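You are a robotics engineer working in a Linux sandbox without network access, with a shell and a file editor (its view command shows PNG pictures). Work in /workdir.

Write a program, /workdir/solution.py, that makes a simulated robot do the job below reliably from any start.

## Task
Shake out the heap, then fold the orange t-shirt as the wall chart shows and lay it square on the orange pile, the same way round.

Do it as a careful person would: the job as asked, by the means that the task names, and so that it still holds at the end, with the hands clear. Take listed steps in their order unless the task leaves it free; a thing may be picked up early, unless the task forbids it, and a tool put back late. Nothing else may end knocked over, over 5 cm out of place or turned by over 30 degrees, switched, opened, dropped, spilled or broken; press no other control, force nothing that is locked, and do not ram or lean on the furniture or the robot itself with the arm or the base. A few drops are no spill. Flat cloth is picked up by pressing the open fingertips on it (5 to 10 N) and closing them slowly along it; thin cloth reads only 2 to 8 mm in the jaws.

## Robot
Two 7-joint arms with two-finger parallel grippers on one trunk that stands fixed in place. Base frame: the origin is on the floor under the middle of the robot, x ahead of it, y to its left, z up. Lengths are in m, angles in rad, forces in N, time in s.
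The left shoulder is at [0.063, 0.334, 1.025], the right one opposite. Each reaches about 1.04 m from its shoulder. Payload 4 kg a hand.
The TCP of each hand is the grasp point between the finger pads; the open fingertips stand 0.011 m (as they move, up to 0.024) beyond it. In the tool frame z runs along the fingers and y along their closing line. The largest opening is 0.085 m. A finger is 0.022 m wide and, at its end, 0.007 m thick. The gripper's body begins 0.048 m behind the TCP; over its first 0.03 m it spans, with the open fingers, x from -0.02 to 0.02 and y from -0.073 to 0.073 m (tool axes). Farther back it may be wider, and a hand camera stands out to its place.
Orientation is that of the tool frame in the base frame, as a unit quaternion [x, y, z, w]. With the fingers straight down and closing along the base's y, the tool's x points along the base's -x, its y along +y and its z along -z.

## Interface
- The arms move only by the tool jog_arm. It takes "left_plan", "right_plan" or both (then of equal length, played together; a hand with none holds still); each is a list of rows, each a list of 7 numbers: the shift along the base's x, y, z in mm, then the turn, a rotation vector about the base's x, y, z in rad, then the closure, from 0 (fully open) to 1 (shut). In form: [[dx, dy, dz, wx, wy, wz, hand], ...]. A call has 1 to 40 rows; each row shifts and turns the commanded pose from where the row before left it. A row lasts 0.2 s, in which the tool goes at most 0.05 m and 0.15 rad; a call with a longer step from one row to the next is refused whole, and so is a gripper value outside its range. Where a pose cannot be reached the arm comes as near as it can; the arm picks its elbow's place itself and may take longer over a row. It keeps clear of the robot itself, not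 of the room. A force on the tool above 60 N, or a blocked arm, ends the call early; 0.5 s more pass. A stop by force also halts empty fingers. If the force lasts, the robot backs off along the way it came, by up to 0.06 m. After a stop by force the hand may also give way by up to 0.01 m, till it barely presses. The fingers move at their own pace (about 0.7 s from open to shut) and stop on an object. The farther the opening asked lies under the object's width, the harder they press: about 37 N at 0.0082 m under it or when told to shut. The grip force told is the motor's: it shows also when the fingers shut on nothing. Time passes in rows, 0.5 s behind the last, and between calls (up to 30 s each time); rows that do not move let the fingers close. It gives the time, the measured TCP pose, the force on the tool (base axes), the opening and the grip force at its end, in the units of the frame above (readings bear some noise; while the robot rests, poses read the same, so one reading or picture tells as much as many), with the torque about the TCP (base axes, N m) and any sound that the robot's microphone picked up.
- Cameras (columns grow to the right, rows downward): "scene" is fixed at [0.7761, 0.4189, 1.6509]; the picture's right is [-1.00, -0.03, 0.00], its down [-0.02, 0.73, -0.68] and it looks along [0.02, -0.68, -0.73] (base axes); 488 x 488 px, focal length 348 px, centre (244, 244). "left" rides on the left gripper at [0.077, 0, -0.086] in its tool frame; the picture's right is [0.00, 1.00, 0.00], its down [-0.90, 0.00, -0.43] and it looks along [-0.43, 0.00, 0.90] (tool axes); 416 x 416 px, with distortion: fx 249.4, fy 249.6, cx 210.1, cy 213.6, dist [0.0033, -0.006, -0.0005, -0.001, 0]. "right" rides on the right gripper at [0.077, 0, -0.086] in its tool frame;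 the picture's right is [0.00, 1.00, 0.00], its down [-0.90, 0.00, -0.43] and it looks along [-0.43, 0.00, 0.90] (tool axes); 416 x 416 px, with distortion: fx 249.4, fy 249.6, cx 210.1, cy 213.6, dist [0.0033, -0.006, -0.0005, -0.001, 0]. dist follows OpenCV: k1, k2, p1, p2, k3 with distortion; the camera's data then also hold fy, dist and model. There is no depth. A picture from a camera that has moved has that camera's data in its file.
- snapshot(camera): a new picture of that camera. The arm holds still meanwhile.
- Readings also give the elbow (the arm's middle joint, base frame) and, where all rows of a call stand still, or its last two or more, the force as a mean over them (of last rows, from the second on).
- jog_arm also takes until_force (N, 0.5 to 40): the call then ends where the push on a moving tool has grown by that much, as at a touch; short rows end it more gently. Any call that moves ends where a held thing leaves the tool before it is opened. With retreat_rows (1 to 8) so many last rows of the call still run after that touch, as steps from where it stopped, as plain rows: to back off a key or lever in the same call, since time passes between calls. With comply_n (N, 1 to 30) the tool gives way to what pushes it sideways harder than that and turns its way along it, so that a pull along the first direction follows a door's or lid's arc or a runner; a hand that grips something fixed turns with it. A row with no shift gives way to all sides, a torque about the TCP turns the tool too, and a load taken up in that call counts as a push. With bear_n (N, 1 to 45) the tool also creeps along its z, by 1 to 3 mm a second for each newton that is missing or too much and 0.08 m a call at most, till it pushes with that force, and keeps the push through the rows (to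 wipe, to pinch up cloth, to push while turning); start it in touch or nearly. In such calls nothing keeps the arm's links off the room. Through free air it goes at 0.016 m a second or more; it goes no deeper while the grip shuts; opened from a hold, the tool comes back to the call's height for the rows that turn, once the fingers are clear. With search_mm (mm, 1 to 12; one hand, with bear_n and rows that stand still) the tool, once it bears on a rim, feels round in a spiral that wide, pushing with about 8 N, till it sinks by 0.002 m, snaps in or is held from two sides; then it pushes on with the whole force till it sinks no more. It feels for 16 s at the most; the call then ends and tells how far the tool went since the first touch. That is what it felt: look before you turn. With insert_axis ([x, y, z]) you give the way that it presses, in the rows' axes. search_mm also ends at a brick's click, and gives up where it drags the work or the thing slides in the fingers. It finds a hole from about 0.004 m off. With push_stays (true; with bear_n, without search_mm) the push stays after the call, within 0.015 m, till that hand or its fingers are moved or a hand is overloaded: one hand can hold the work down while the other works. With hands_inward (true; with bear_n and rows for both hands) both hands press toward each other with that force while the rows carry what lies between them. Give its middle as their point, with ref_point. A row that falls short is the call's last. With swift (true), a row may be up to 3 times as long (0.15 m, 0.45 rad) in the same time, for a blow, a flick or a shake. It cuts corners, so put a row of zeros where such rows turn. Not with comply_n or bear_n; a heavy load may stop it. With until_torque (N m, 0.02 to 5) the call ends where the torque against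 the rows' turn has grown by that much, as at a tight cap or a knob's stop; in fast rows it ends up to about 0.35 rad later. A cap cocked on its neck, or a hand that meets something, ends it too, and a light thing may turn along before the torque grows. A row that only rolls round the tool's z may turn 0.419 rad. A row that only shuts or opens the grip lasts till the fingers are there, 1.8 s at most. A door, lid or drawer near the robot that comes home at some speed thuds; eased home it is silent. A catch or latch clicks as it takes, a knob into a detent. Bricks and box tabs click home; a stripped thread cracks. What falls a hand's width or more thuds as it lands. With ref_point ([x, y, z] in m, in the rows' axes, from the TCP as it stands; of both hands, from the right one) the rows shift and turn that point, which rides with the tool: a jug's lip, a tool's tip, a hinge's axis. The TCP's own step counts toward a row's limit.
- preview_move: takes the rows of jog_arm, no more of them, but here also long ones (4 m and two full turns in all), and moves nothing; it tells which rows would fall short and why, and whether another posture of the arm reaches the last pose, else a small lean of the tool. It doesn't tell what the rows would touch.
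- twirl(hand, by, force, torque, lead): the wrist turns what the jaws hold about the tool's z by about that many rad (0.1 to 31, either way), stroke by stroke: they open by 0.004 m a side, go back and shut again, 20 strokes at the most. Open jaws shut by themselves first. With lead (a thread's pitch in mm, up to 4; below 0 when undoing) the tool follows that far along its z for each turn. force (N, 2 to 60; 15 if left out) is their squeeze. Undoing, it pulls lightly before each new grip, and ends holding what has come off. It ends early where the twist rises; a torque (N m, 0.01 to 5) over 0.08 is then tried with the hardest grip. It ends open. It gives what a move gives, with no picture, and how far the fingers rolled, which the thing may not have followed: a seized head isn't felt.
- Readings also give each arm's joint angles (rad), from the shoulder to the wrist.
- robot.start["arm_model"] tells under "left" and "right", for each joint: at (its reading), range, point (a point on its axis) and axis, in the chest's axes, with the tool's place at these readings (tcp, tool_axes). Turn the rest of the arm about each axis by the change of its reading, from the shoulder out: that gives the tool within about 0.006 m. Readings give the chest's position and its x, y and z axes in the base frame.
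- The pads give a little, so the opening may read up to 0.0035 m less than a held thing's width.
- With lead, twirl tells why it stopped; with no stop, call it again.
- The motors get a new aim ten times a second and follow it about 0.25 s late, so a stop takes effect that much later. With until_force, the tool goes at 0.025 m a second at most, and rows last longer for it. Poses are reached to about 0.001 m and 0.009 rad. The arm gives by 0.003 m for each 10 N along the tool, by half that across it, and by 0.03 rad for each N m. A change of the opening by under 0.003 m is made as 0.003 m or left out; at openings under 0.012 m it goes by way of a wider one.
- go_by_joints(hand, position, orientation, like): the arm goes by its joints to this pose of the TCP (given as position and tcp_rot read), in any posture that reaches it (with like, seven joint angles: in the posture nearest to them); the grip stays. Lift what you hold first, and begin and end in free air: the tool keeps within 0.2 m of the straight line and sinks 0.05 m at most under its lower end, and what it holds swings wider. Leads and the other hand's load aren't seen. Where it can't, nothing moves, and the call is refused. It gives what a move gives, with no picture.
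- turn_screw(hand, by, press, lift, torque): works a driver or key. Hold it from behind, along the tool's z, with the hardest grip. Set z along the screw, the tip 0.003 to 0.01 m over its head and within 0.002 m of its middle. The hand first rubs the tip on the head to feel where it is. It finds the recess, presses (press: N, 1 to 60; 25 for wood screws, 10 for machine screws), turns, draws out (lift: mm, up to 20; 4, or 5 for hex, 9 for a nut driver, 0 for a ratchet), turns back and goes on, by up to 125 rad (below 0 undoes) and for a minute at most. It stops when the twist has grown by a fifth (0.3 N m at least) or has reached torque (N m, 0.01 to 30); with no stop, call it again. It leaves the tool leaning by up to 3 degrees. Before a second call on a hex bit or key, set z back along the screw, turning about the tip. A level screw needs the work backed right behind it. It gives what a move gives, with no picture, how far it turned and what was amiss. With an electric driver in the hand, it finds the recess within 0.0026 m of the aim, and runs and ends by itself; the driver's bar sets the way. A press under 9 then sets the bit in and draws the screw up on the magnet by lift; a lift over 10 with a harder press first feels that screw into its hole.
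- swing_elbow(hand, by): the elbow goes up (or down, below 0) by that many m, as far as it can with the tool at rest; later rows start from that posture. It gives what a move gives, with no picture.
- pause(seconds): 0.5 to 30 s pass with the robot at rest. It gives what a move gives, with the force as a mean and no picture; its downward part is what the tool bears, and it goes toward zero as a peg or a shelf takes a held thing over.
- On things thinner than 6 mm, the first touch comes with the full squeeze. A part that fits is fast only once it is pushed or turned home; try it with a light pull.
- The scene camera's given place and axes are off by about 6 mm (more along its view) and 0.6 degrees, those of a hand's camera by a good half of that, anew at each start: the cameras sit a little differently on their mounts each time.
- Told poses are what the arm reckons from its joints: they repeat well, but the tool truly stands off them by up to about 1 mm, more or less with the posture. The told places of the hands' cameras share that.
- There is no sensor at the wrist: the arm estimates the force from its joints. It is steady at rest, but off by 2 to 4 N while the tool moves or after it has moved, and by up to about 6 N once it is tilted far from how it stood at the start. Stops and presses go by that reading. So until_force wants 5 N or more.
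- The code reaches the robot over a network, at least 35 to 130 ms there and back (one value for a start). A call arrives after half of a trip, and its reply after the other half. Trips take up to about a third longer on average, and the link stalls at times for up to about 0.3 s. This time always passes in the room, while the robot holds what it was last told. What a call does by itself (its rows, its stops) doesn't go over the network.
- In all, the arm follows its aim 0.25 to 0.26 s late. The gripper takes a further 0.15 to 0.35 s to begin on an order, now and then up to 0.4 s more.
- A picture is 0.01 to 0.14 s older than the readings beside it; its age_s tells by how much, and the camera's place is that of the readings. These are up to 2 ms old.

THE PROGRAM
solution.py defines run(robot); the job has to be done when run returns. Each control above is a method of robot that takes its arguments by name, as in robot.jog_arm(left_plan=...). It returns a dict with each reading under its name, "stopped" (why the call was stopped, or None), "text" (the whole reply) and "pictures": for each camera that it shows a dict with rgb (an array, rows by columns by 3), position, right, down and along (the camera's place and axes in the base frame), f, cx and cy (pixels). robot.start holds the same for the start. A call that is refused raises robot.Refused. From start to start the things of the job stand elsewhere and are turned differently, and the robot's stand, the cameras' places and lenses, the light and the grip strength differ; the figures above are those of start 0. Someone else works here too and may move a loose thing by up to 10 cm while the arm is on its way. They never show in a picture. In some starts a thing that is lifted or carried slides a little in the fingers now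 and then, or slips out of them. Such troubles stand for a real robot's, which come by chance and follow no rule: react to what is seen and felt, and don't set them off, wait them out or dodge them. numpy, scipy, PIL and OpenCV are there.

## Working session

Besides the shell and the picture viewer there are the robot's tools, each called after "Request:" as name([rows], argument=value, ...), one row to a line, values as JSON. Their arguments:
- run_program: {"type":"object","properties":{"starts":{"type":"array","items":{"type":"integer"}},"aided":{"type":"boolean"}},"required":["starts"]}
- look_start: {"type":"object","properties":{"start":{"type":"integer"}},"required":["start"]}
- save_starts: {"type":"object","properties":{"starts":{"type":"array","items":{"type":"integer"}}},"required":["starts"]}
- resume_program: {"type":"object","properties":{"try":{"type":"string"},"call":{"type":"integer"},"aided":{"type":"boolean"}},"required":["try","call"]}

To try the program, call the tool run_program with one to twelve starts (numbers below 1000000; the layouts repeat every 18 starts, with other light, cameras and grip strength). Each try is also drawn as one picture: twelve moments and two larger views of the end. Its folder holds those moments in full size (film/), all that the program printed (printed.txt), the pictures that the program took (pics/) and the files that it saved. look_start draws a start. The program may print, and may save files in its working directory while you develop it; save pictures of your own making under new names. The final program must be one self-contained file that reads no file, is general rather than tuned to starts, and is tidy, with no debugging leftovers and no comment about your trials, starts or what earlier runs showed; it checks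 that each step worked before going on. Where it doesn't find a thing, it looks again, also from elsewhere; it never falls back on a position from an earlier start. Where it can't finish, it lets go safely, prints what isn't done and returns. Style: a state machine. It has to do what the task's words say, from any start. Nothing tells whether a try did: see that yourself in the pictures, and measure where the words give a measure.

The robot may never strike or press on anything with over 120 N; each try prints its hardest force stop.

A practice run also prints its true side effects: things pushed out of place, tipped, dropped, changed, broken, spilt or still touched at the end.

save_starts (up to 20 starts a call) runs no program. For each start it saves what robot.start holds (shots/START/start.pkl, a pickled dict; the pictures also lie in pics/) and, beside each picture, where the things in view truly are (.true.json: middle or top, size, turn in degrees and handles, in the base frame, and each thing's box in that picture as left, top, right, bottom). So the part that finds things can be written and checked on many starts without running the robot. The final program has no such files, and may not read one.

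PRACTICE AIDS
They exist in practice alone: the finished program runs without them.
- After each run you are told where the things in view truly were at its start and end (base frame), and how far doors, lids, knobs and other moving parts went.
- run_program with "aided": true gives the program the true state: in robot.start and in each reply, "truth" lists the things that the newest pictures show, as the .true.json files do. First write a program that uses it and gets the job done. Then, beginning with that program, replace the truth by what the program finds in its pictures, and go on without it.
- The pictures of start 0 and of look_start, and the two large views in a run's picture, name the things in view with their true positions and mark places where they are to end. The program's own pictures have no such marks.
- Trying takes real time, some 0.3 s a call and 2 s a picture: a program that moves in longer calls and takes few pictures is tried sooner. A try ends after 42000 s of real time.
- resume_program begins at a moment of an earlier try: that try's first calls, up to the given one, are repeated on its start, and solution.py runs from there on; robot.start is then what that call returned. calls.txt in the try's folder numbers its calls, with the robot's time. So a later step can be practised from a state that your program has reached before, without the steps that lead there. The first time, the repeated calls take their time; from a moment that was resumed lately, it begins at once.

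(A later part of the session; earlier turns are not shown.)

View /workdir/m.png

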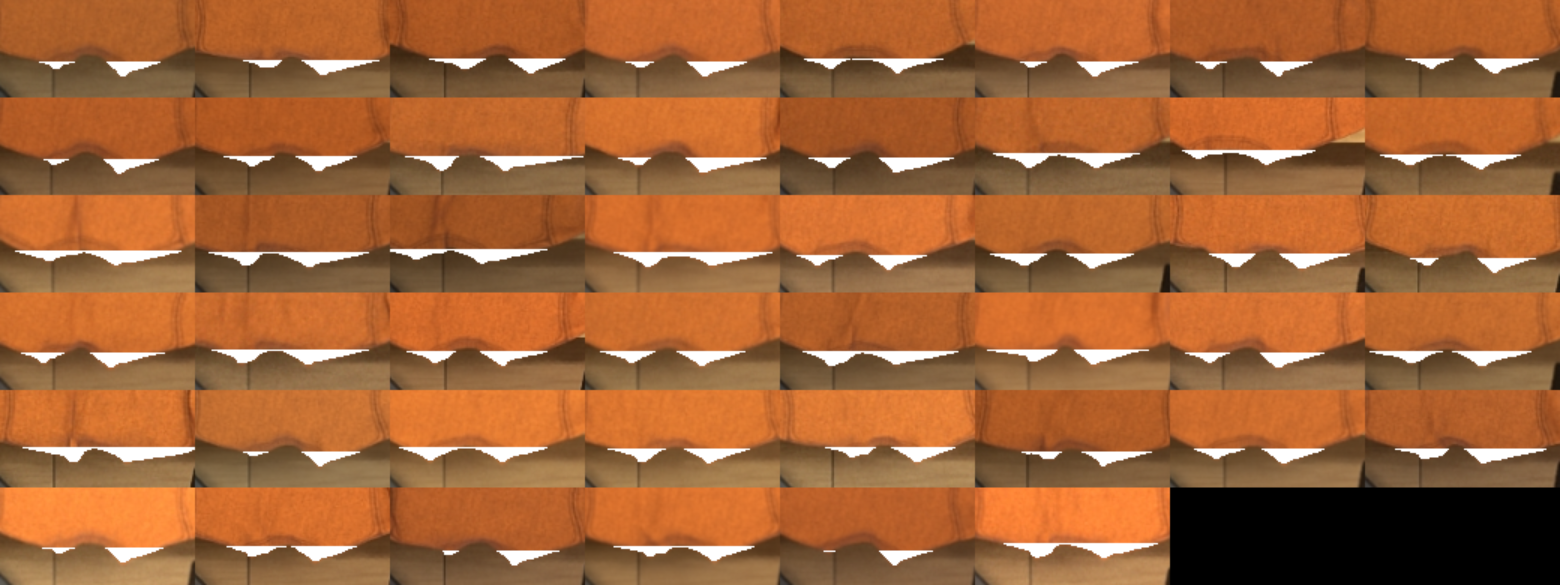

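View /workdir/m2.png

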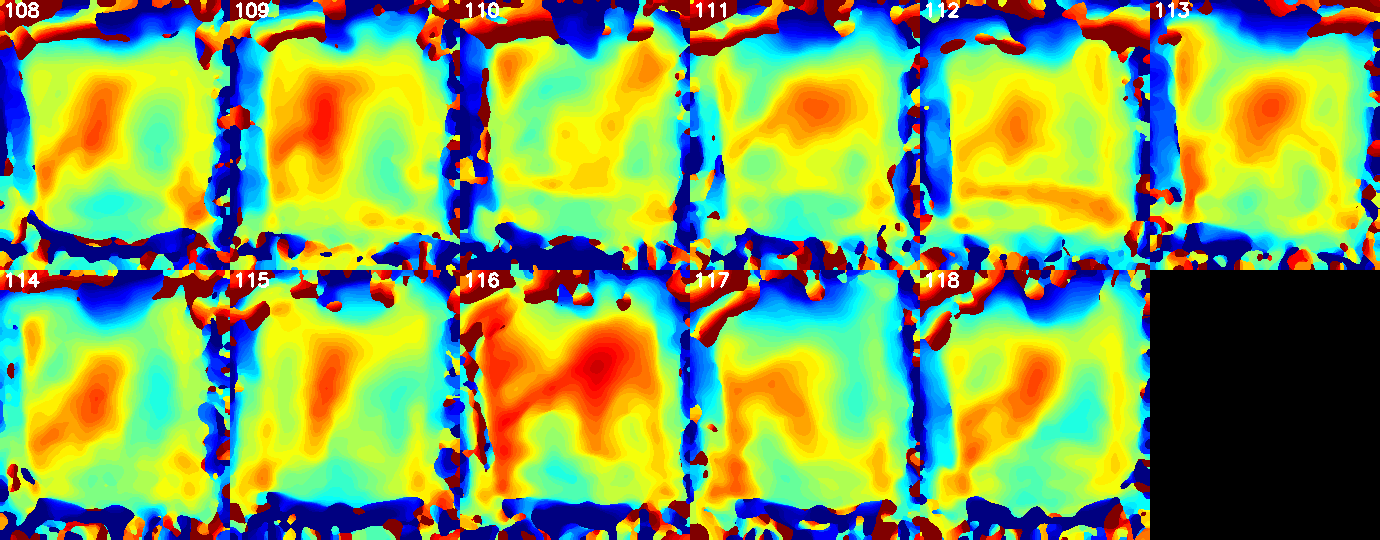

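```bash
cd /workdir; ls; wc -l src/*; cat build.sh; cat dev/cfg.py; cat src/a_geometry.py
```

```text
__pycache__
build.sh
crop.py
dev
ends.py
m.png
m2.png
mont.py
pics
runs
shots
sleeves.py
solution.py
src
stages.py
start0
summ.sh
tmp
tools_geo.py
tools_mont.py
views.py
  145 src/a_geometry.py
  215 src/b_vision.py
  171 src/c_arms.py
  387 src/d_job.py
  918 total
#!/bin/bash
# build.sh [final | config-file]
cd /workdir
cat src/a_geometry.py src/b_vision.py src/c_arms.py src/d_job.py > solution.py
if [ "$1" != final ]; then cat dev/debug.py >> solution.py; [ -n "$1" ] && cat "$1" >> solution.py; fi
python3 -c "import ast;ast.parse(open('solution.py').read())"
FORCE = [False]
_seen = []
def STOP(name, job, spy, real):
    _seen.append(name)
    return real > 4200 and name in ("shake_out", "open_up", "swap_sleeves", "take_off")
_inspect = Job.inspect
def inspect(self):
    r = _inspect(self)
    c = self.pile.at(0.1125)
    for off in ((0.05, 0.0), (-0.06, 0.0), (0, -0.07), (-0.01, 0.06)):
        self.picture(Pose.looking(c + off, 0.34, 0.3, lead=0.2))
    if FORCE[0]:
        FORCE[0] = False
        return self.take_off
    return r
Job.inspect = inspect
def VARIANT(i):
    FORCE[0] = i in (0, 1, 2)
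_STARTS={109: [0.6078, -0.9478, 1.6337, 0.3761, -0.0068, 1.0487], 111: [0.6739, 0.4406, 1.6111, 0.3759, -0.001, 1.1113], 121: [0.0668, -1.6958, 1.7756, 0.4543, -0.0675, 1.1051], 108: [0.6952, 0.4776, 1.5888, 0.5408, -0.053, 1.0754], 110: [0.7567, 0.3821, 1.6819, 0.3754, -0.0237, 1.0939], 112: [0.6614, -1.0368, 1.5381, 0.4554, -0.0622, 1.1126], 113: [0.6533, -1.0831, 1.4589, 0.4513, -0.0843, 1.105], 114: [-0.0684, -1.2322, 2.1901, 0.3741, -0.0368, 1.0055], 115: [0.6876, 0.3967, 1.6662, 0.4519, -0.0861, 1.0972], 116: [0.5856, -0.9749, 1.7093, 0.4515, -0.0877, 1.0531], 117: [0.3225, 0.4252, 2.0079, 0.3732, -0.0471, 1.0932], 118: [0.666, 0.4053, 1.6429, 0.454, -0.0738, 1.1029]}
_run = run
def run(robot):
    me = list(robot.start["pictures"]["scene"]["position"]) + list(robot.start["left_position"])
    n = min(_STARTS, key=lambda s: distance(_STARTS[s], me))
    VARIANT(list(_STARTS).index(n)); log("START", n, list(_STARTS).index(n))
    _run(robot)
"""Shakes out the orange t-shirt, folds it as the wall chart shows and lays it on the orange pile.

The chart: spread it face down, sides and sleeves in, hem up to the collar, turn it over onto the pile.
Lengths are in m and angles in rad, in the robot's base frame.
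"""
import itertools

import cv2
import numpy as np
from scipy.optimize import least_squares
from scipy.spatial.transform import Rotation as Rot

HANDS = ("left", "right")
SIDE = {"left": 1, "right": -1}

# The workplace.
TABLE = 0.74
TABLE_EDGE = 0.39
PILE_TOP = 0.782
SPREAD_AT = np.array([0.780, -0.388])       # the middle of the hem of a shirt spread out for folding

# The shirt, flat and folded.
HEM_WIDTH, SHIRT_LENGTH = 0.305, 0.44
SLEEVE_DEPTH = 0.315                        # from the hem to where a sleeve is taken
FOLDED_WIDTH, FOLDED_LENGTH = 0.186, 0.225
EYE_SPACING = 0.08                          # of the printed face
EYE_DEPTH, LAID_EYE_DEPTH = 0.1495, 0.132   # from the collar end: on the pile's shirts, and on the one folded here
STRIP_WIDTH = 0.174                         # with the sides in; the folds ease outward when it is turned over

# The robot.
SHOULDER = {hand: np.array([0.063, 0.334 * SIDE[hand], 1.025]) for hand in HANDS}
UPPER_ARM, FOREARM, WRIST = 0.4208, 0.3143, 0.3095
FULL_OPENING = 0.0852
CAMERA_ON_HAND, CAMERA_TILT = np.array([0.077, 0, -0.086]), 0.445
FINGERS_DOWN = Rot.from_rotvec([np.pi, 0, 0])


# ---------------------------------------------------------------- geometry

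def unit(vector):
    return np.asarray(vector, float) / (np.linalg.norm(vector) + 1e-12)


def heading(angle):
    return np.array([np.cos(angle), np.sin(angle)])


def angle_of(vector):
    return float(np.arctan2(vector[1], vector[0]))


def wrap(angle):
    return (angle + np.pi) % (2 * np.pi) - np.pi


def distance(a, b):
    return float(np.linalg.norm(np.asarray(a) - b))


def radial(hand, point):
    """The heading from a hand's shoulder to a point."""
    return angle_of(np.asarray(point)[:2] - SHOULDER[hand][:2])


class Frame:
    """The middle of one end of a garment. Depth runs from there into the garment, against `ahead`."""

    def __init__(self, origin, angle):
        self.origin, self.angle = np.asarray(origin, float), float(wrap(angle))
        self.ahead, self.left = heading(angle), heading(angle + np.pi / 2)

    def at(self, depth, across=0.0):
        return self.origin - self.ahead * depth + self.left * across

    def local(self, points):
        return (self.origin - points) @ self.ahead, (points - self.origin) @ self.left


class Pose:
    """A hand's pose. The camera side faces `azimuth`; pitch leans the fingers that way, roll to the left of it."""

    def __init__(self, values):
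        self.values = np.array(values, float)
        self.position = self.values[:3]
        self.azimuth, self.roll, self.pitch, self.opening = self.values[3:]
        self.rotation = Rot.from_euler("ZXY", [self.azimuth, self.roll, -self.pitch]) * FINGERS_DOWN
        self.fingers = self.rotation.apply([0, 0, 1])

    @classmethod
    def measured(cls, position, quaternion, near_azimuth, opening):
        azimuth, roll, pitch = (Rot.from_quat(quaternion) * FINGERS_DOWN.inv()).as_euler("ZXY")
        return cls([*position, near_azimuth + wrap(azimuth - near_azimuth), roll, -pitch, opening])

    @classmethod
    def reaching(cls, hand, tip, azimuth, roll=0.0, pitch=0.0, opening=0.0, toward=None, least=0.0):
        """Fingertips at `tip`, leaning as little further toward a heading (or outward) as the reach needs."""
        toward = (radial(hand, tip) if toward is None else toward) - azimuth
        for more in np.arange(least, 1.3, 0.02):
            pose = cls([*tip, azimuth, roll + more * np.sin(toward), pitch + more * np.cos(toward), opening])
            pose = pose.shifted(-pose.fingers * tip_length(opening))
            if np.linalg.norm(pose.wrist(hand)) < 0.712:
                break
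        return pose

    @classmethod
    def looking(cls, point, height, azimuth=0.0, lead=1 / 3):
        """The hand's camera looks straight down, with the point ahead of it, where the fingers leave more room."""
        pose = cls([*(point - heading(azimuth) * height * lead), TABLE + height, azimuth, 0, CAMERA_TILT, FULL_OPENING])
        return pose.shifted(-pose.rotation.apply(CAMERA_ON_HAND))

    def shifted(self, flat=(0, 0), up=0.0, opening=None):
        values = self.values.copy()
        values[:len(flat)] += flat
        values[2] += up
        values[6] = self.opening if opening is None else opening
        return Pose(values)

    def tip(self):
        return self.position + self.fingers * tip_length(self.opening)

    def wrist(self, hand):
        return self.position - WRIST * self.fingers - SHOULDER[hand]

    def posture(self, hand):
        """Joint angles, with the elbow straight up, that about reach this pose."""
        wrist = self.wrist(hand)
        span = np.clip(np.linalg.norm(wrist), 0.15, UPPER_ARM + FOREARM - 0.002)
        swing = angle_of(wrist)
        lift = np.arctan2(np.hypot(wrist[0], wrist[1]), wrist[2])
        lift -= np.arccos((UPPER_ARM ** 2 + span ** 2 - FOREARM ** 2) / (2 * UPPER_ARM * span))
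        bend = np.pi - np.arccos((UPPER_ARM ** 2 + FOREARM ** 2 - span ** 2) / (2 * UPPER_ARM * FOREARM))
        rest = Rot.from_euler("ZY", [swing, lift + bend]).inv() * self.rotation * Rot.from_rotvec([0, 0, np.pi])
        m = rest.as_matrix()
        twist, nod, spin = np.arctan2(m[1, 2], m[0, 2]), np.arccos(np.clip(m[2, 2], -1, 1)), np.arctan2(m[2, 1], -m[2, 0])
        if abs(twist) > 2.0:
            twist, nod, spin = wrap(twist + np.pi), -nod, wrap(spin + np.pi)
        side = SIDE[hand]
        return [float(v) for v in (-side * swing, lift, 0, bend, side * twist, nod, side * spin)]


def tip_length(opening):
    """How far the fingertips stand beyond the TCP; they swing forward as they shut."""
    sine = opening / 0.1146 - 0.087
    return 0.011 + 0.05715 * (np.sqrt(1 - sine ** 2) - 0.754)
```

```bash
cd /workdir; cat src/b_vision.py
```

```text
# ---------------------------------------------------------------- seeing

CELL = 0.002
GRID = np.stack(np.meshgrid(1.0 - CELL * np.arange(350), 0.24 - CELL * np.arange(570), indexing="ij"), -1)


def cells_of(points):
    """Column and row in the map of the table."""
    return ((GRID[0, 0] - np.asarray(points)) / CELL)[..., ::-1]


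def points_of(cells):
    return GRID[0, 0] - CELL * np.asarray(cells, float)[..., ::-1]


def morph(mask, operation, size):
    return cv2.morphologyEx(mask.astype(np.uint8), operation, np.ones((size, size), np.uint8)) > 0


class Camera:
    """A picture with its camera's place, put right by the error of the mount (shift and turn, camera axes)."""

    def __init__(self, picture, error=np.zeros(6)):
        self.picture = picture
        axes = np.array([picture["right"], picture["down"], picture["along"]], float).T
        self.position = picture["position"] + axes @ error[:3]
        self.axes = axes @ Rot.from_rotvec(error[3:]).as_matrix()

    def rays(self, points, height):
        return (np.concatenate([points, np.full(points.shape[:-1] + (1,), height)], -1) - self.position) @ self.axes

    def points(self, rays, height):
        rays = rays @ self.axes.T
        return self.position[:2] + rays[:, :2] * (height - self.position[2]) / rays[:, 2:]

    def top_view(self, height):
        """The picture as a map of the level plane at this height."""
        picture, rays = self.picture, self.rays(GRID, height)
        x, y = (np.clip(rays[..., k] / np.maximum(rays[..., 2], 1e-3), -1.5, 1.5) for k in (0, 1))
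        k1, k2, p1, p2, k3 = picture.get("dist", np.zeros(5))
        r2 = x * x + y * y
        scale = 1 + r2 * (k1 + r2 * (k2 + r2 * k3))
        column = picture["f"] * (x * scale + 2 * p1 * x * y + p2 * (r2 + 2 * x * x)) + picture["cx"]
        row = picture.get("fy", picture["f"]) * (y * scale + p1 * (r2 + 2 * y * y) + 2 * p2 * x * y) + picture["cy"]
        return cv2.remap(np.asarray(picture["rgb"]), np.float32(column - 0.5), np.float32(row - 0.5), cv2.INTER_LINEAR)


def colours(image):
    """The smoothed map, its redness measured from the green mat, and where the mat shows."""
    smooth = cv2.GaussianBlur(image.astype(np.float32), (0, 0), 0.8) + 1
    redness = np.log(smooth[..., 0] / smooth[..., 1])
    green = (redness < -0.1) & (smooth[..., 1] > 0.85 * smooth[..., 2]) & (smooth[..., 1] > 30)
    redness -= np.median(redness[green]) if green.sum() > 200 else -0.4
    return smooth, redness, green & (abs(redness) < 0.2)


def mat_pattern(camera):
    """The fine pattern on the mat, blank wherever something else shows."""
    smooth, _, mat = colours(camera.top_view(TABLE))
    grey = np.log(smooth.sum(-1))
    mat = morph(morph(mat, cv2.MORPH_CLOSE, 7), cv2.MORPH_ERODE, 15)
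    return np.float32(np.clip(grey - cv2.GaussianBlur(grey, (0, 0), 3), -0.1, 0.1) * mat), mat


def matching_cells(first, second, half=20, search=10):
    """Pairs of cells at which two maps show the same patch of the mat."""
    (pattern, mat), (other, other_mat) = first, second
    pairs, margin = [], half + search
    for row, column in itertools.product(*(range(margin, size - margin, half) for size in mat.shape)):
        patch = np.s_[row - half:row + half + 1, column - half:column + half + 1]
        if (mat[patch] & other_mat[patch]).mean() < 0.85:
            continue
        around = other[row - margin:row + margin + 1, column - margin:column + margin + 1]
        score = cv2.matchTemplate(around, pattern[patch], cv2.TM_CCOEFF_NORMED)
        score = cv2.resize(score, None, fx=5, fy=5, interpolation=cv2.INTER_CUBIC)
        _, best, _, place = cv2.minMaxLoc(score)
        if best > 0.4:
            pairs.append([(column, row), np.add((column, row), (np.array(place) - 2) / 5 - search)])
    return np.array(pairs)


def mount_error(pictures):
    """The error of a hand camera's mount, from how the mat's pattern shifts between its views."""
    views, matches = [(Camera(picture), mat_pattern(Camera(picture))) for picture in pictures], []
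    for (first, pattern), (second, other) in itertools.combinations(views, 2):
        cells = matching_cells(pattern, other)
        if len(cells) >= 8:
            matches.append([(camera.picture, camera.rays(points_of(cells[:, k]), TABLE))
                            for k, camera in enumerate((first, second))])
    likely = np.array([0.003] * 3 + [0.005] * 3)

    def misfit(error):
        seen = [[Camera(picture, error * likely).points(rays, TABLE) for picture, rays in match] for match in matches]
        return np.concatenate([error] + [(a - b).ravel() / 0.002 for a, b in seen])

    return least_squares(misfit, np.zeros(6), loss="soft_l1").x * likely


class Cloth:
    """The orange cloth that a camera sees: the patch with most of its area in the wanted part of the table."""

    def __init__(self, camera, height, wanted, pile=None):
        self.image = camera.top_view(height)
        smooth, redness, _ = colours(self.image)
        orange = (redness > 0.8) & (smooth[..., 0] > 45) & (GRID[..., 0] > TABLE_EDGE + 0.012) & (GRID[..., 1] > -0.82)
        if pile is not None:
            orange &= ~shadow_of(pile, camera, height)
        orange = morph(morph(orange, cv2.MORPH_OPEN, 3), cv2.MORPH_CLOSE, 7)
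        count, labels = cv2.connectedComponents(np.uint8(orange))
        votes = np.bincount(labels[orange], np.where(wanted, 1.0, 0.01)[orange], count)
        outlines, _ = cv2.findContours(np.uint8(orange & (labels == votes.argmax())), cv2.RETR_EXTERNAL, cv2.CHAIN_APPROX_NONE)
        self.mask = cv2.drawContours(np.zeros(orange.shape, np.uint8), outlines, -1, 1, cv2.FILLED) > 0
        self.points = GRID[self.mask]
        self.area = len(self.points) * CELL ** 2
        bright = np.percentile(smooth[..., 0][self.mask], 75) if self.area else 0
        self.dark = morph((smooth[..., 0] < 0.55 * bright) & (redness > 0.3) & (redness < 0.95), cv2.MORPH_OPEN, 3)
        self.print = morph(self.dark & morph(self.mask, cv2.MORPH_ERODE, 7), cv2.MORPH_OPEN, 3)

    def sides(self, frame, depth, band=0.008):
        """How far the cloth reaches to the left and to the right at this depth."""
        depths, across = frame.local(self.points)
        across = across[abs(depths - depth) < band]
        return np.array([across.max(), across.min()]) if len(across) else np.zeros(2)

    def ends(self, frame, across, band=0.008):
        """The depths at which the cloth begins and ends on this line."""
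        depths, offsets = frame.local(self.points)
        depths = depths[abs(offsets - across) < band]
        return np.array([depths.min(), depths.max()]) if len(depths) else np.zeros(2)

    def inside(self, point, inset):
        """A place this far within the cloth from its edge nearest to the point."""
        edge = self.points[np.argmin(np.linalg.norm(self.points - point, axis=1))]
        near = self.points[np.linalg.norm(self.points - edge, axis=1) < 0.05]
        return edge + unit(near.mean(0) - edge) * inset

    def tip(self, direction, inset=0.016):
        return self.inside(self.points[np.argmax(self.points @ direction)], inset)

    def square_end(self, width, angles, depth=0.11):
        """The best straight end of about this width between two square corners: its frame, width and quality."""
        small = cv2.resize(np.float32(self.mask), None, fx=0.5, fy=0.5, interpolation=cv2.INTER_AREA)
        steps = 2 * CELL * np.arange(-35, 36)
        places = 2 * CELL * np.arange(-110, 111)
        best = (-np.inf, None)
        for angle in angles:
            frame = Frame(self.points.mean(0), angle)
            cells = np.float32(cells_of(frame.at(places[:, None, None], places[None, :, None])) / 2 - 0.25)
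            turned = cv2.remap(small, cells[..., 0], cells[..., 1], cv2.INTER_LINEAR)
            down, across = steps[:, None], abs(2 * CELL * np.arange(-50, 51))[None, :] - width / 2
            body = (down > 0.004) & (down < depth) & (across < -0.01)
            beyond = (down < -0.004) & (down > -0.03) & (across < 0.03)
            beside = (down > 0) & (down < depth) & (across > 0.012) & (across < 0.035)
            rim = body & ((down < 0.03) | (across > -0.035))
            kernel = body / body.sum() / 2 + rim / rim.sum() / 2 - beyond / beyond.sum() - beside / beside.sum()
            score = cv2.filter2D(turned, -1, np.float32(kernel), borderType=cv2.BORDER_CONSTANT)
            row, column = np.unravel_index(score.argmax(), score.shape)
            if score.max() > best[0]:
                best = (float(score.max()), Frame(frame.at(places[row], places[column]), angle))
        quality, frame = best
        offsets = np.linspace(-0.36, 0.36, 9) * width
        slope, start = np.polyfit(offsets, [self.ends(frame, a, 0.004)[0] for a in offsets], 1)
        if abs(slope) < 0.2 and abs(start) < 0.03:
            frame = Frame(frame.at(start), frame.angle + np.arctan(slope))
        left, right = np.median([self.sides(frame, d, 0.004) for d in np.linspace(0.03, depth, 7)], 0)
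        return Frame(frame.at(0, (left + right) / 2), frame.angle), left - right, quality


def shadow_of(pile, camera, height):
    """The part of a map at this height that the pile hides."""
    corners = np.array([pile.at(depth, across) for depth in (-0.02, FOLDED_LENGTH + 0.012) for across in (-0.107, 0.107)])
    seen = np.vstack([camera.points(camera.rays(corners, z), height) for z in (TABLE, PILE_TOP)])
    hull = cv2.convexHull(np.int32(np.round(cells_of(seen))))
    return cv2.fillConvexPoly(np.zeros(GRID.shape[:2], np.uint8), hull, 1) > 0


def shows_front(shirt, hem):
    """Whether the print on the chest shows, rather than its top on a shoulder part that has flopped over."""
    return np.count_nonzero(hem.local(GRID[shirt.print])[0] < 0.235) * CELL ** 2 > 0.0003


def sleeve_edge(shirt, hem, hand):
    """Where a spread shirt's sleeve reaches furthest out on this side: the depth, and the reach from the middle."""
    depths = SLEEVE_DEPTH + np.array([0, -0.01, 0.01, -0.02, 0.02])
    reaches = np.array([min(abs(shirt.sides(hem, depth + d, 0.003)[HANDS.index(hand)]) for d in (-0.005, 0.005)) for depth in depths])
    best = np.argmax(reaches - 0.4 * abs(depths - SLEEVE_DEPTH))
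    return depths[best], reaches[best]


def frame_from_left_edge(shirt):
    """The hem's frame from the fold along a shirt's left side, and how far that fold strays from a straight line."""
    if shirt.area < 0.03:
        return Frame(SPREAD_AT, 0), np.inf
    square = Frame((shirt.points[:, 0].max(), shirt.points[:, 1].mean()), 0)
    depths = np.linspace(0.04, square.origin[0] - TABLE_EDGE - 0.03, 12)
    edge = np.array([shirt.sides(square, depth, 0.004)[0] for depth in depths])
    line = np.polyfit(depths, edge, 1)
    frame = Frame(square.at(0, line[1] - STRIP_WIDTH / 2), -np.arctan(line[0]))
    hem_depth = np.median([shirt.ends(frame, across)[0] for across in (-0.06, -0.03, 0, 0.03, 0.06)])
    return Frame(frame.at(hem_depth), frame.angle), abs(edge - np.polyval(line, depths)).max()


def face_frame(cloth, slack=0.006):
    """The frame of the topmost folded shirt, from the eyes and mouth of its print; None where no whole face shows."""
    _, _, stats, middles = cv2.connectedComponentsWithStats(np.uint8(cloth.print))
    eyes = points_of(middles[abs(stats[:, cv2.CC_STAT_AREA] * CELL ** 2 - 0.00062) < 0.0003])
    faces = []
    for left, right in itertools.permutations(eyes[eyes[:, 1] > -0.24], 2):
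        frame = Frame((left + right) / 2, angle_of(left - right) - np.pi / 2)
        depths, across = frame.local(GRID[cloth.dark])
        mouth = min(np.count_nonzero((abs(depths - 0.054) < 0.02) & (abs(across - side) < 0.025)) for side in (-0.054, 0.054))
        if abs(distance(left, right) - EYE_SPACING) < slack and mouth * CELL ** 2 > 0.00015:
            faces.append((mouth, Frame(frame.at(-EYE_DEPTH, -0.001), frame.angle)))
    return max(faces, key=lambda face: face[0])[1] if faces else None
```

```bash
cd /workdir; cat src/c_arms.py
```

```text
# ---------------------------------------------------------------- moving

class Upset(Exception):
    """A move did not go as planned: the cloth was missed or lost, or a hand met something."""


class Grip:
    """Where and how the jaws pinch up cloth.

    With `outward`, one finger stays on `place` while the other sweeps the cloth's edge in from that side.
    """

    def __init__(self, place, azimuth, pitch=0.0, opening=0.047, outward=(0, 0), tilt=0.08):
        self.place, self.azimuth, self.pitch, self.opening = np.asarray(place), azimuth, pitch, opening
        self.outward = np.asarray(outward, float)
        self.roll = -tilt * self.outward @ heading(azimuth + np.pi / 2)

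    def pose(self, hand, height):
        """The open fingertips just over the cloth, level across the jaws however far the hand has to lean."""
        toward = self.azimuth + (np.pi if np.cos(radial(hand, self.place) - self.azimuth) < 0 else 0)
        tip = [*(self.place + self.outward * self.opening / 2), height]
        pose = Pose.reaching(hand, tip, self.azimuth, self.roll, self.pitch, self.opening, toward)
        forward = 0.0055 * np.cos(pose.pitch) * np.clip(pose.pitch / 0.3, -1, 1)
        return pose.shifted(heading(self.azimuth) * forward, 0.011 * np.sin(abs(pose.pitch)))


class Arms:
    """Both arms, with the poses they were last told."""

    def __init__(self, robot):
        self.robot, self.reading, self.pose = robot, robot.start, {}
        for hand in HANDS:
            position = self.reading[hand + "_position"]
            azimuth = radial(hand, position) - SIDE[hand] * self.reading[hand + "_joint angles"][6]
            self.pose[hand] = Pose.measured(position, self.reading[hand + "_tcp_rot"], azimuth, self.width(hand))

    def width(self, hand):
        return self.reading[hand + "_grip_width"]

    def holds(self, hand):
        return self.pose[hand].opening == 0 and self.width(hand) > 0.0008

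    def check_hold(self, hands):
        for hand in hands:
            if not self.holds(hand):
                raise Upset(f"the {hand} hand does not hold the shirt")

    def take_measured(self, hands):
        for hand in hands:
            told = self.pose[hand]
            self.pose[hand] = Pose.measured(self.reading[hand + "_position"], self.reading[hand + "_tcp_rot"],
                                            told.azimuth, told.opening)

    def play(self, paths, **options):
        """Sends each hand through its poses, one a row."""
        for first in range(0, max(map(len, paths.values())), 40):
            plans = {}
            for hand, path in paths.items():
                rows = plans[hand + "_plan"] = []
                for pose in path[first:first + 40]:
                    shift = 1000 * (pose.position - self.pose[hand].position)
                    turn = (pose.rotation * self.pose[hand].rotation.inv()).as_rotvec()
                    rows.append([float(v) for v in (*shift, *turn, np.clip(1 - pose.opening / FULL_OPENING, 0, 1))])
                    self.pose[hand] = pose
            try:
                self.reading = self.robot.jog_arm(**plans, **options)
            except self.robot.Refused as refusal:
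                self.take_measured(paths)
                raise Upset(str(refusal))
            stopped = self.reading["stopped"]
            if stopped or "bear_n" in options or "out of reach" in self.reading["text"]:
                self.take_measured(paths)
            if stopped and "until_force" in options:
                return
            if stopped:
                raise Upset(str(stopped))

    def move(self, ways, step=0.048, **options):
        """Takes the hands through their waypoints, reaching each together."""
        paths = {hand: [self.pose[hand]] for hand in ways}
        for goals in zip(*ways.values()):
            legs = {hand: (paths[hand][-1].values, goal.values - paths[hand][-1].values) for hand, goal in zip(ways, goals)}
            rows = max(int(np.ceil(max(np.linalg.norm(change[:3]) / step, abs(change[3:6]).sum() / 0.145, 1)))
                       for _, change in legs.values())
            for hand, (start, change) in legs.items():
                paths[hand] += [Pose(start + change * row / rows) for row in range(1, rows + 1)]
        self.play({hand: path[1:] for hand, path in paths.items()}, **options)

    def travel(self, hand, pose):
        """Takes an empty hand through free air, into a posture that leaves its joints room."""
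        if np.allclose(pose.values[:6], self.pose[hand].values[:6], atol=0.002):
            return
        try:
            self.reading = self.robot.go_by_joints(hand=hand, position=pose.position.tolist(),
                                                   orientation=pose.rotation.as_quat().tolist(), like=pose.posture(hand))
        except self.robot.Refused:
            return self.move({hand: [pose.shifted(opening=self.pose[hand].opening)]})
        self.pose[hand] = pose.shifted(opening=self.pose[hand].opening)
        if self.reading["stopped"]:
            self.take_measured([hand])
            raise Upset(str(self.reading["stopped"]))

    def come_down(self, poses):
        """Brings the hands from above to these poses."""
        for hand, pose in sorted(poses.items(), reverse=True):
            self.travel(hand, pose.shifted(up=0.11))
        self.move({hand: [pose.shifted(up=0.11)] * 2 + [pose.shifted(up=0.04), pose] for hand, pose in poses.items()})

    def pinch(self, grips, height=TABLE + 0.009):
        """Presses the open fingertips on the cloth and shuts them slowly along it."""
        self.come_down({hand: grip.pose(hand, height) for hand, grip in grips.items()})
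        shares = [0, 0, 0, 0, 0.2, 0.4, 0.6, 0.8, 1]
        self.play({hand: [self.pose[hand].shifted(-grip.outward * grip.opening / 2 * s, opening=grip.opening * (1 - s))
                          for s in shares] for hand, grip in grips.items()}, bear_n=7, insert_axis=[0, 0, -1])
        if max(map(self.width, grips)) > 0.006:
            self.move({hand: [self.pose[hand].shifted(up=0.002)] * 3 for hand in grips})
        self.check_hold(grips)

    def carry(self, ways, step=0.048, **options):
        self.move(ways, step, **options)
        self.check_hold(ways)

    def shake(self, hands, strokes):
        self.play({hand: [self.pose[hand].shifted(stroke) for stroke in strokes] for hand in hands}, swift=True)
        self.check_hold(hands)

    def let_go(self, hands, away=(0, 0), opening=0.018):
        """Opens the jaws a little and rises clear of the cloth without dragging it."""
        ways = {}
        for hand in hands:
            pose = self.pose[hand].shifted(opening=opening)
            rise = abs(pose.rotation.apply([0, 1, 0])[2]) * opening / 2
            ways[hand] = [pose, pose.shifted(up=rise / 2), pose.shifted(up=rise), pose.shifted(up=rise),
                          pose.shifted(away, rise + 0.015), pose.shifted(away).shifted(-0.04 * pose.fingers, 0.08)]
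        self.move(ways)

    def brush_off(self):
        """Opens both hands and moves them apart just over the mat, so that the corners they held lie flat."""
        ways = {}
        for hand in HANDS:
            pose = self.pose[hand].shifted(opening=0.03)
            apart = SIDE[hand] * heading(pose.azimuth + np.pi / 2)
            ways[hand] = [pose] * 4 + [pose.shifted(0.015 * apart), pose.shifted(0.03 * apart, 0.002),
                                       pose.shifted(0.035 * apart, 0.03), pose.shifted(-0.04 * pose.fingers, 0.08)]
        self.move(ways)

    def slide(self, starts, goals):
        """Presses on the cloth at two places and slides it along the mat as a whole."""
        poses = {}
        for hand, start in starts.items():
            azimuth = radial(hand, start) if hand == "left" else 0.0
            pitch = Grip(goals[hand], azimuth).pose(hand, TABLE).pitch
            poses[hand] = Grip(start, azimuth, pitch, 0.03).pose(hand, TABLE + 0.012)
        self.come_down(poses)
        rows = int(np.ceil(max(distance(starts[hand], goals[hand]) for hand in starts) / 0.012))
        shares = [0] * 7 + list(np.linspace(0, 1, rows + 1)[1:])
        self.play({hand: [self.pose[hand].shifted((goals[hand] - start) * s) for s in shares] for hand, start in starts.items()},
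                  bear_n=8, insert_axis=[0, 0, -1])
        self.move({hand: [self.pose[hand].shifted(up=0.02), self.pose[hand].shifted(-0.04 * self.pose[hand].fingers, 0.08)]
                   for hand in starts})

    def arc(self, hand, start, travel, rise, end_height, end_roll=0.0, pitches=(0.0, 0.0), points=8):
        """Waypoints that carry a pinched edge from `start` over a fold line and down again."""
        way = []
        for s in np.linspace(0, 1, points + 1)[1:]:
            height = TABLE + 0.008 + (end_height - 0.008) * s + rise * np.sin(np.pi * s)
            tip = [*(start + travel * (1 - np.cos(np.pi * s)) / 2), height]
            way.append(Pose.reaching(hand, tip, self.pose[hand].azimuth, end_roll * s, np.interp(s, (0, 1), pitches)))
        return way
```

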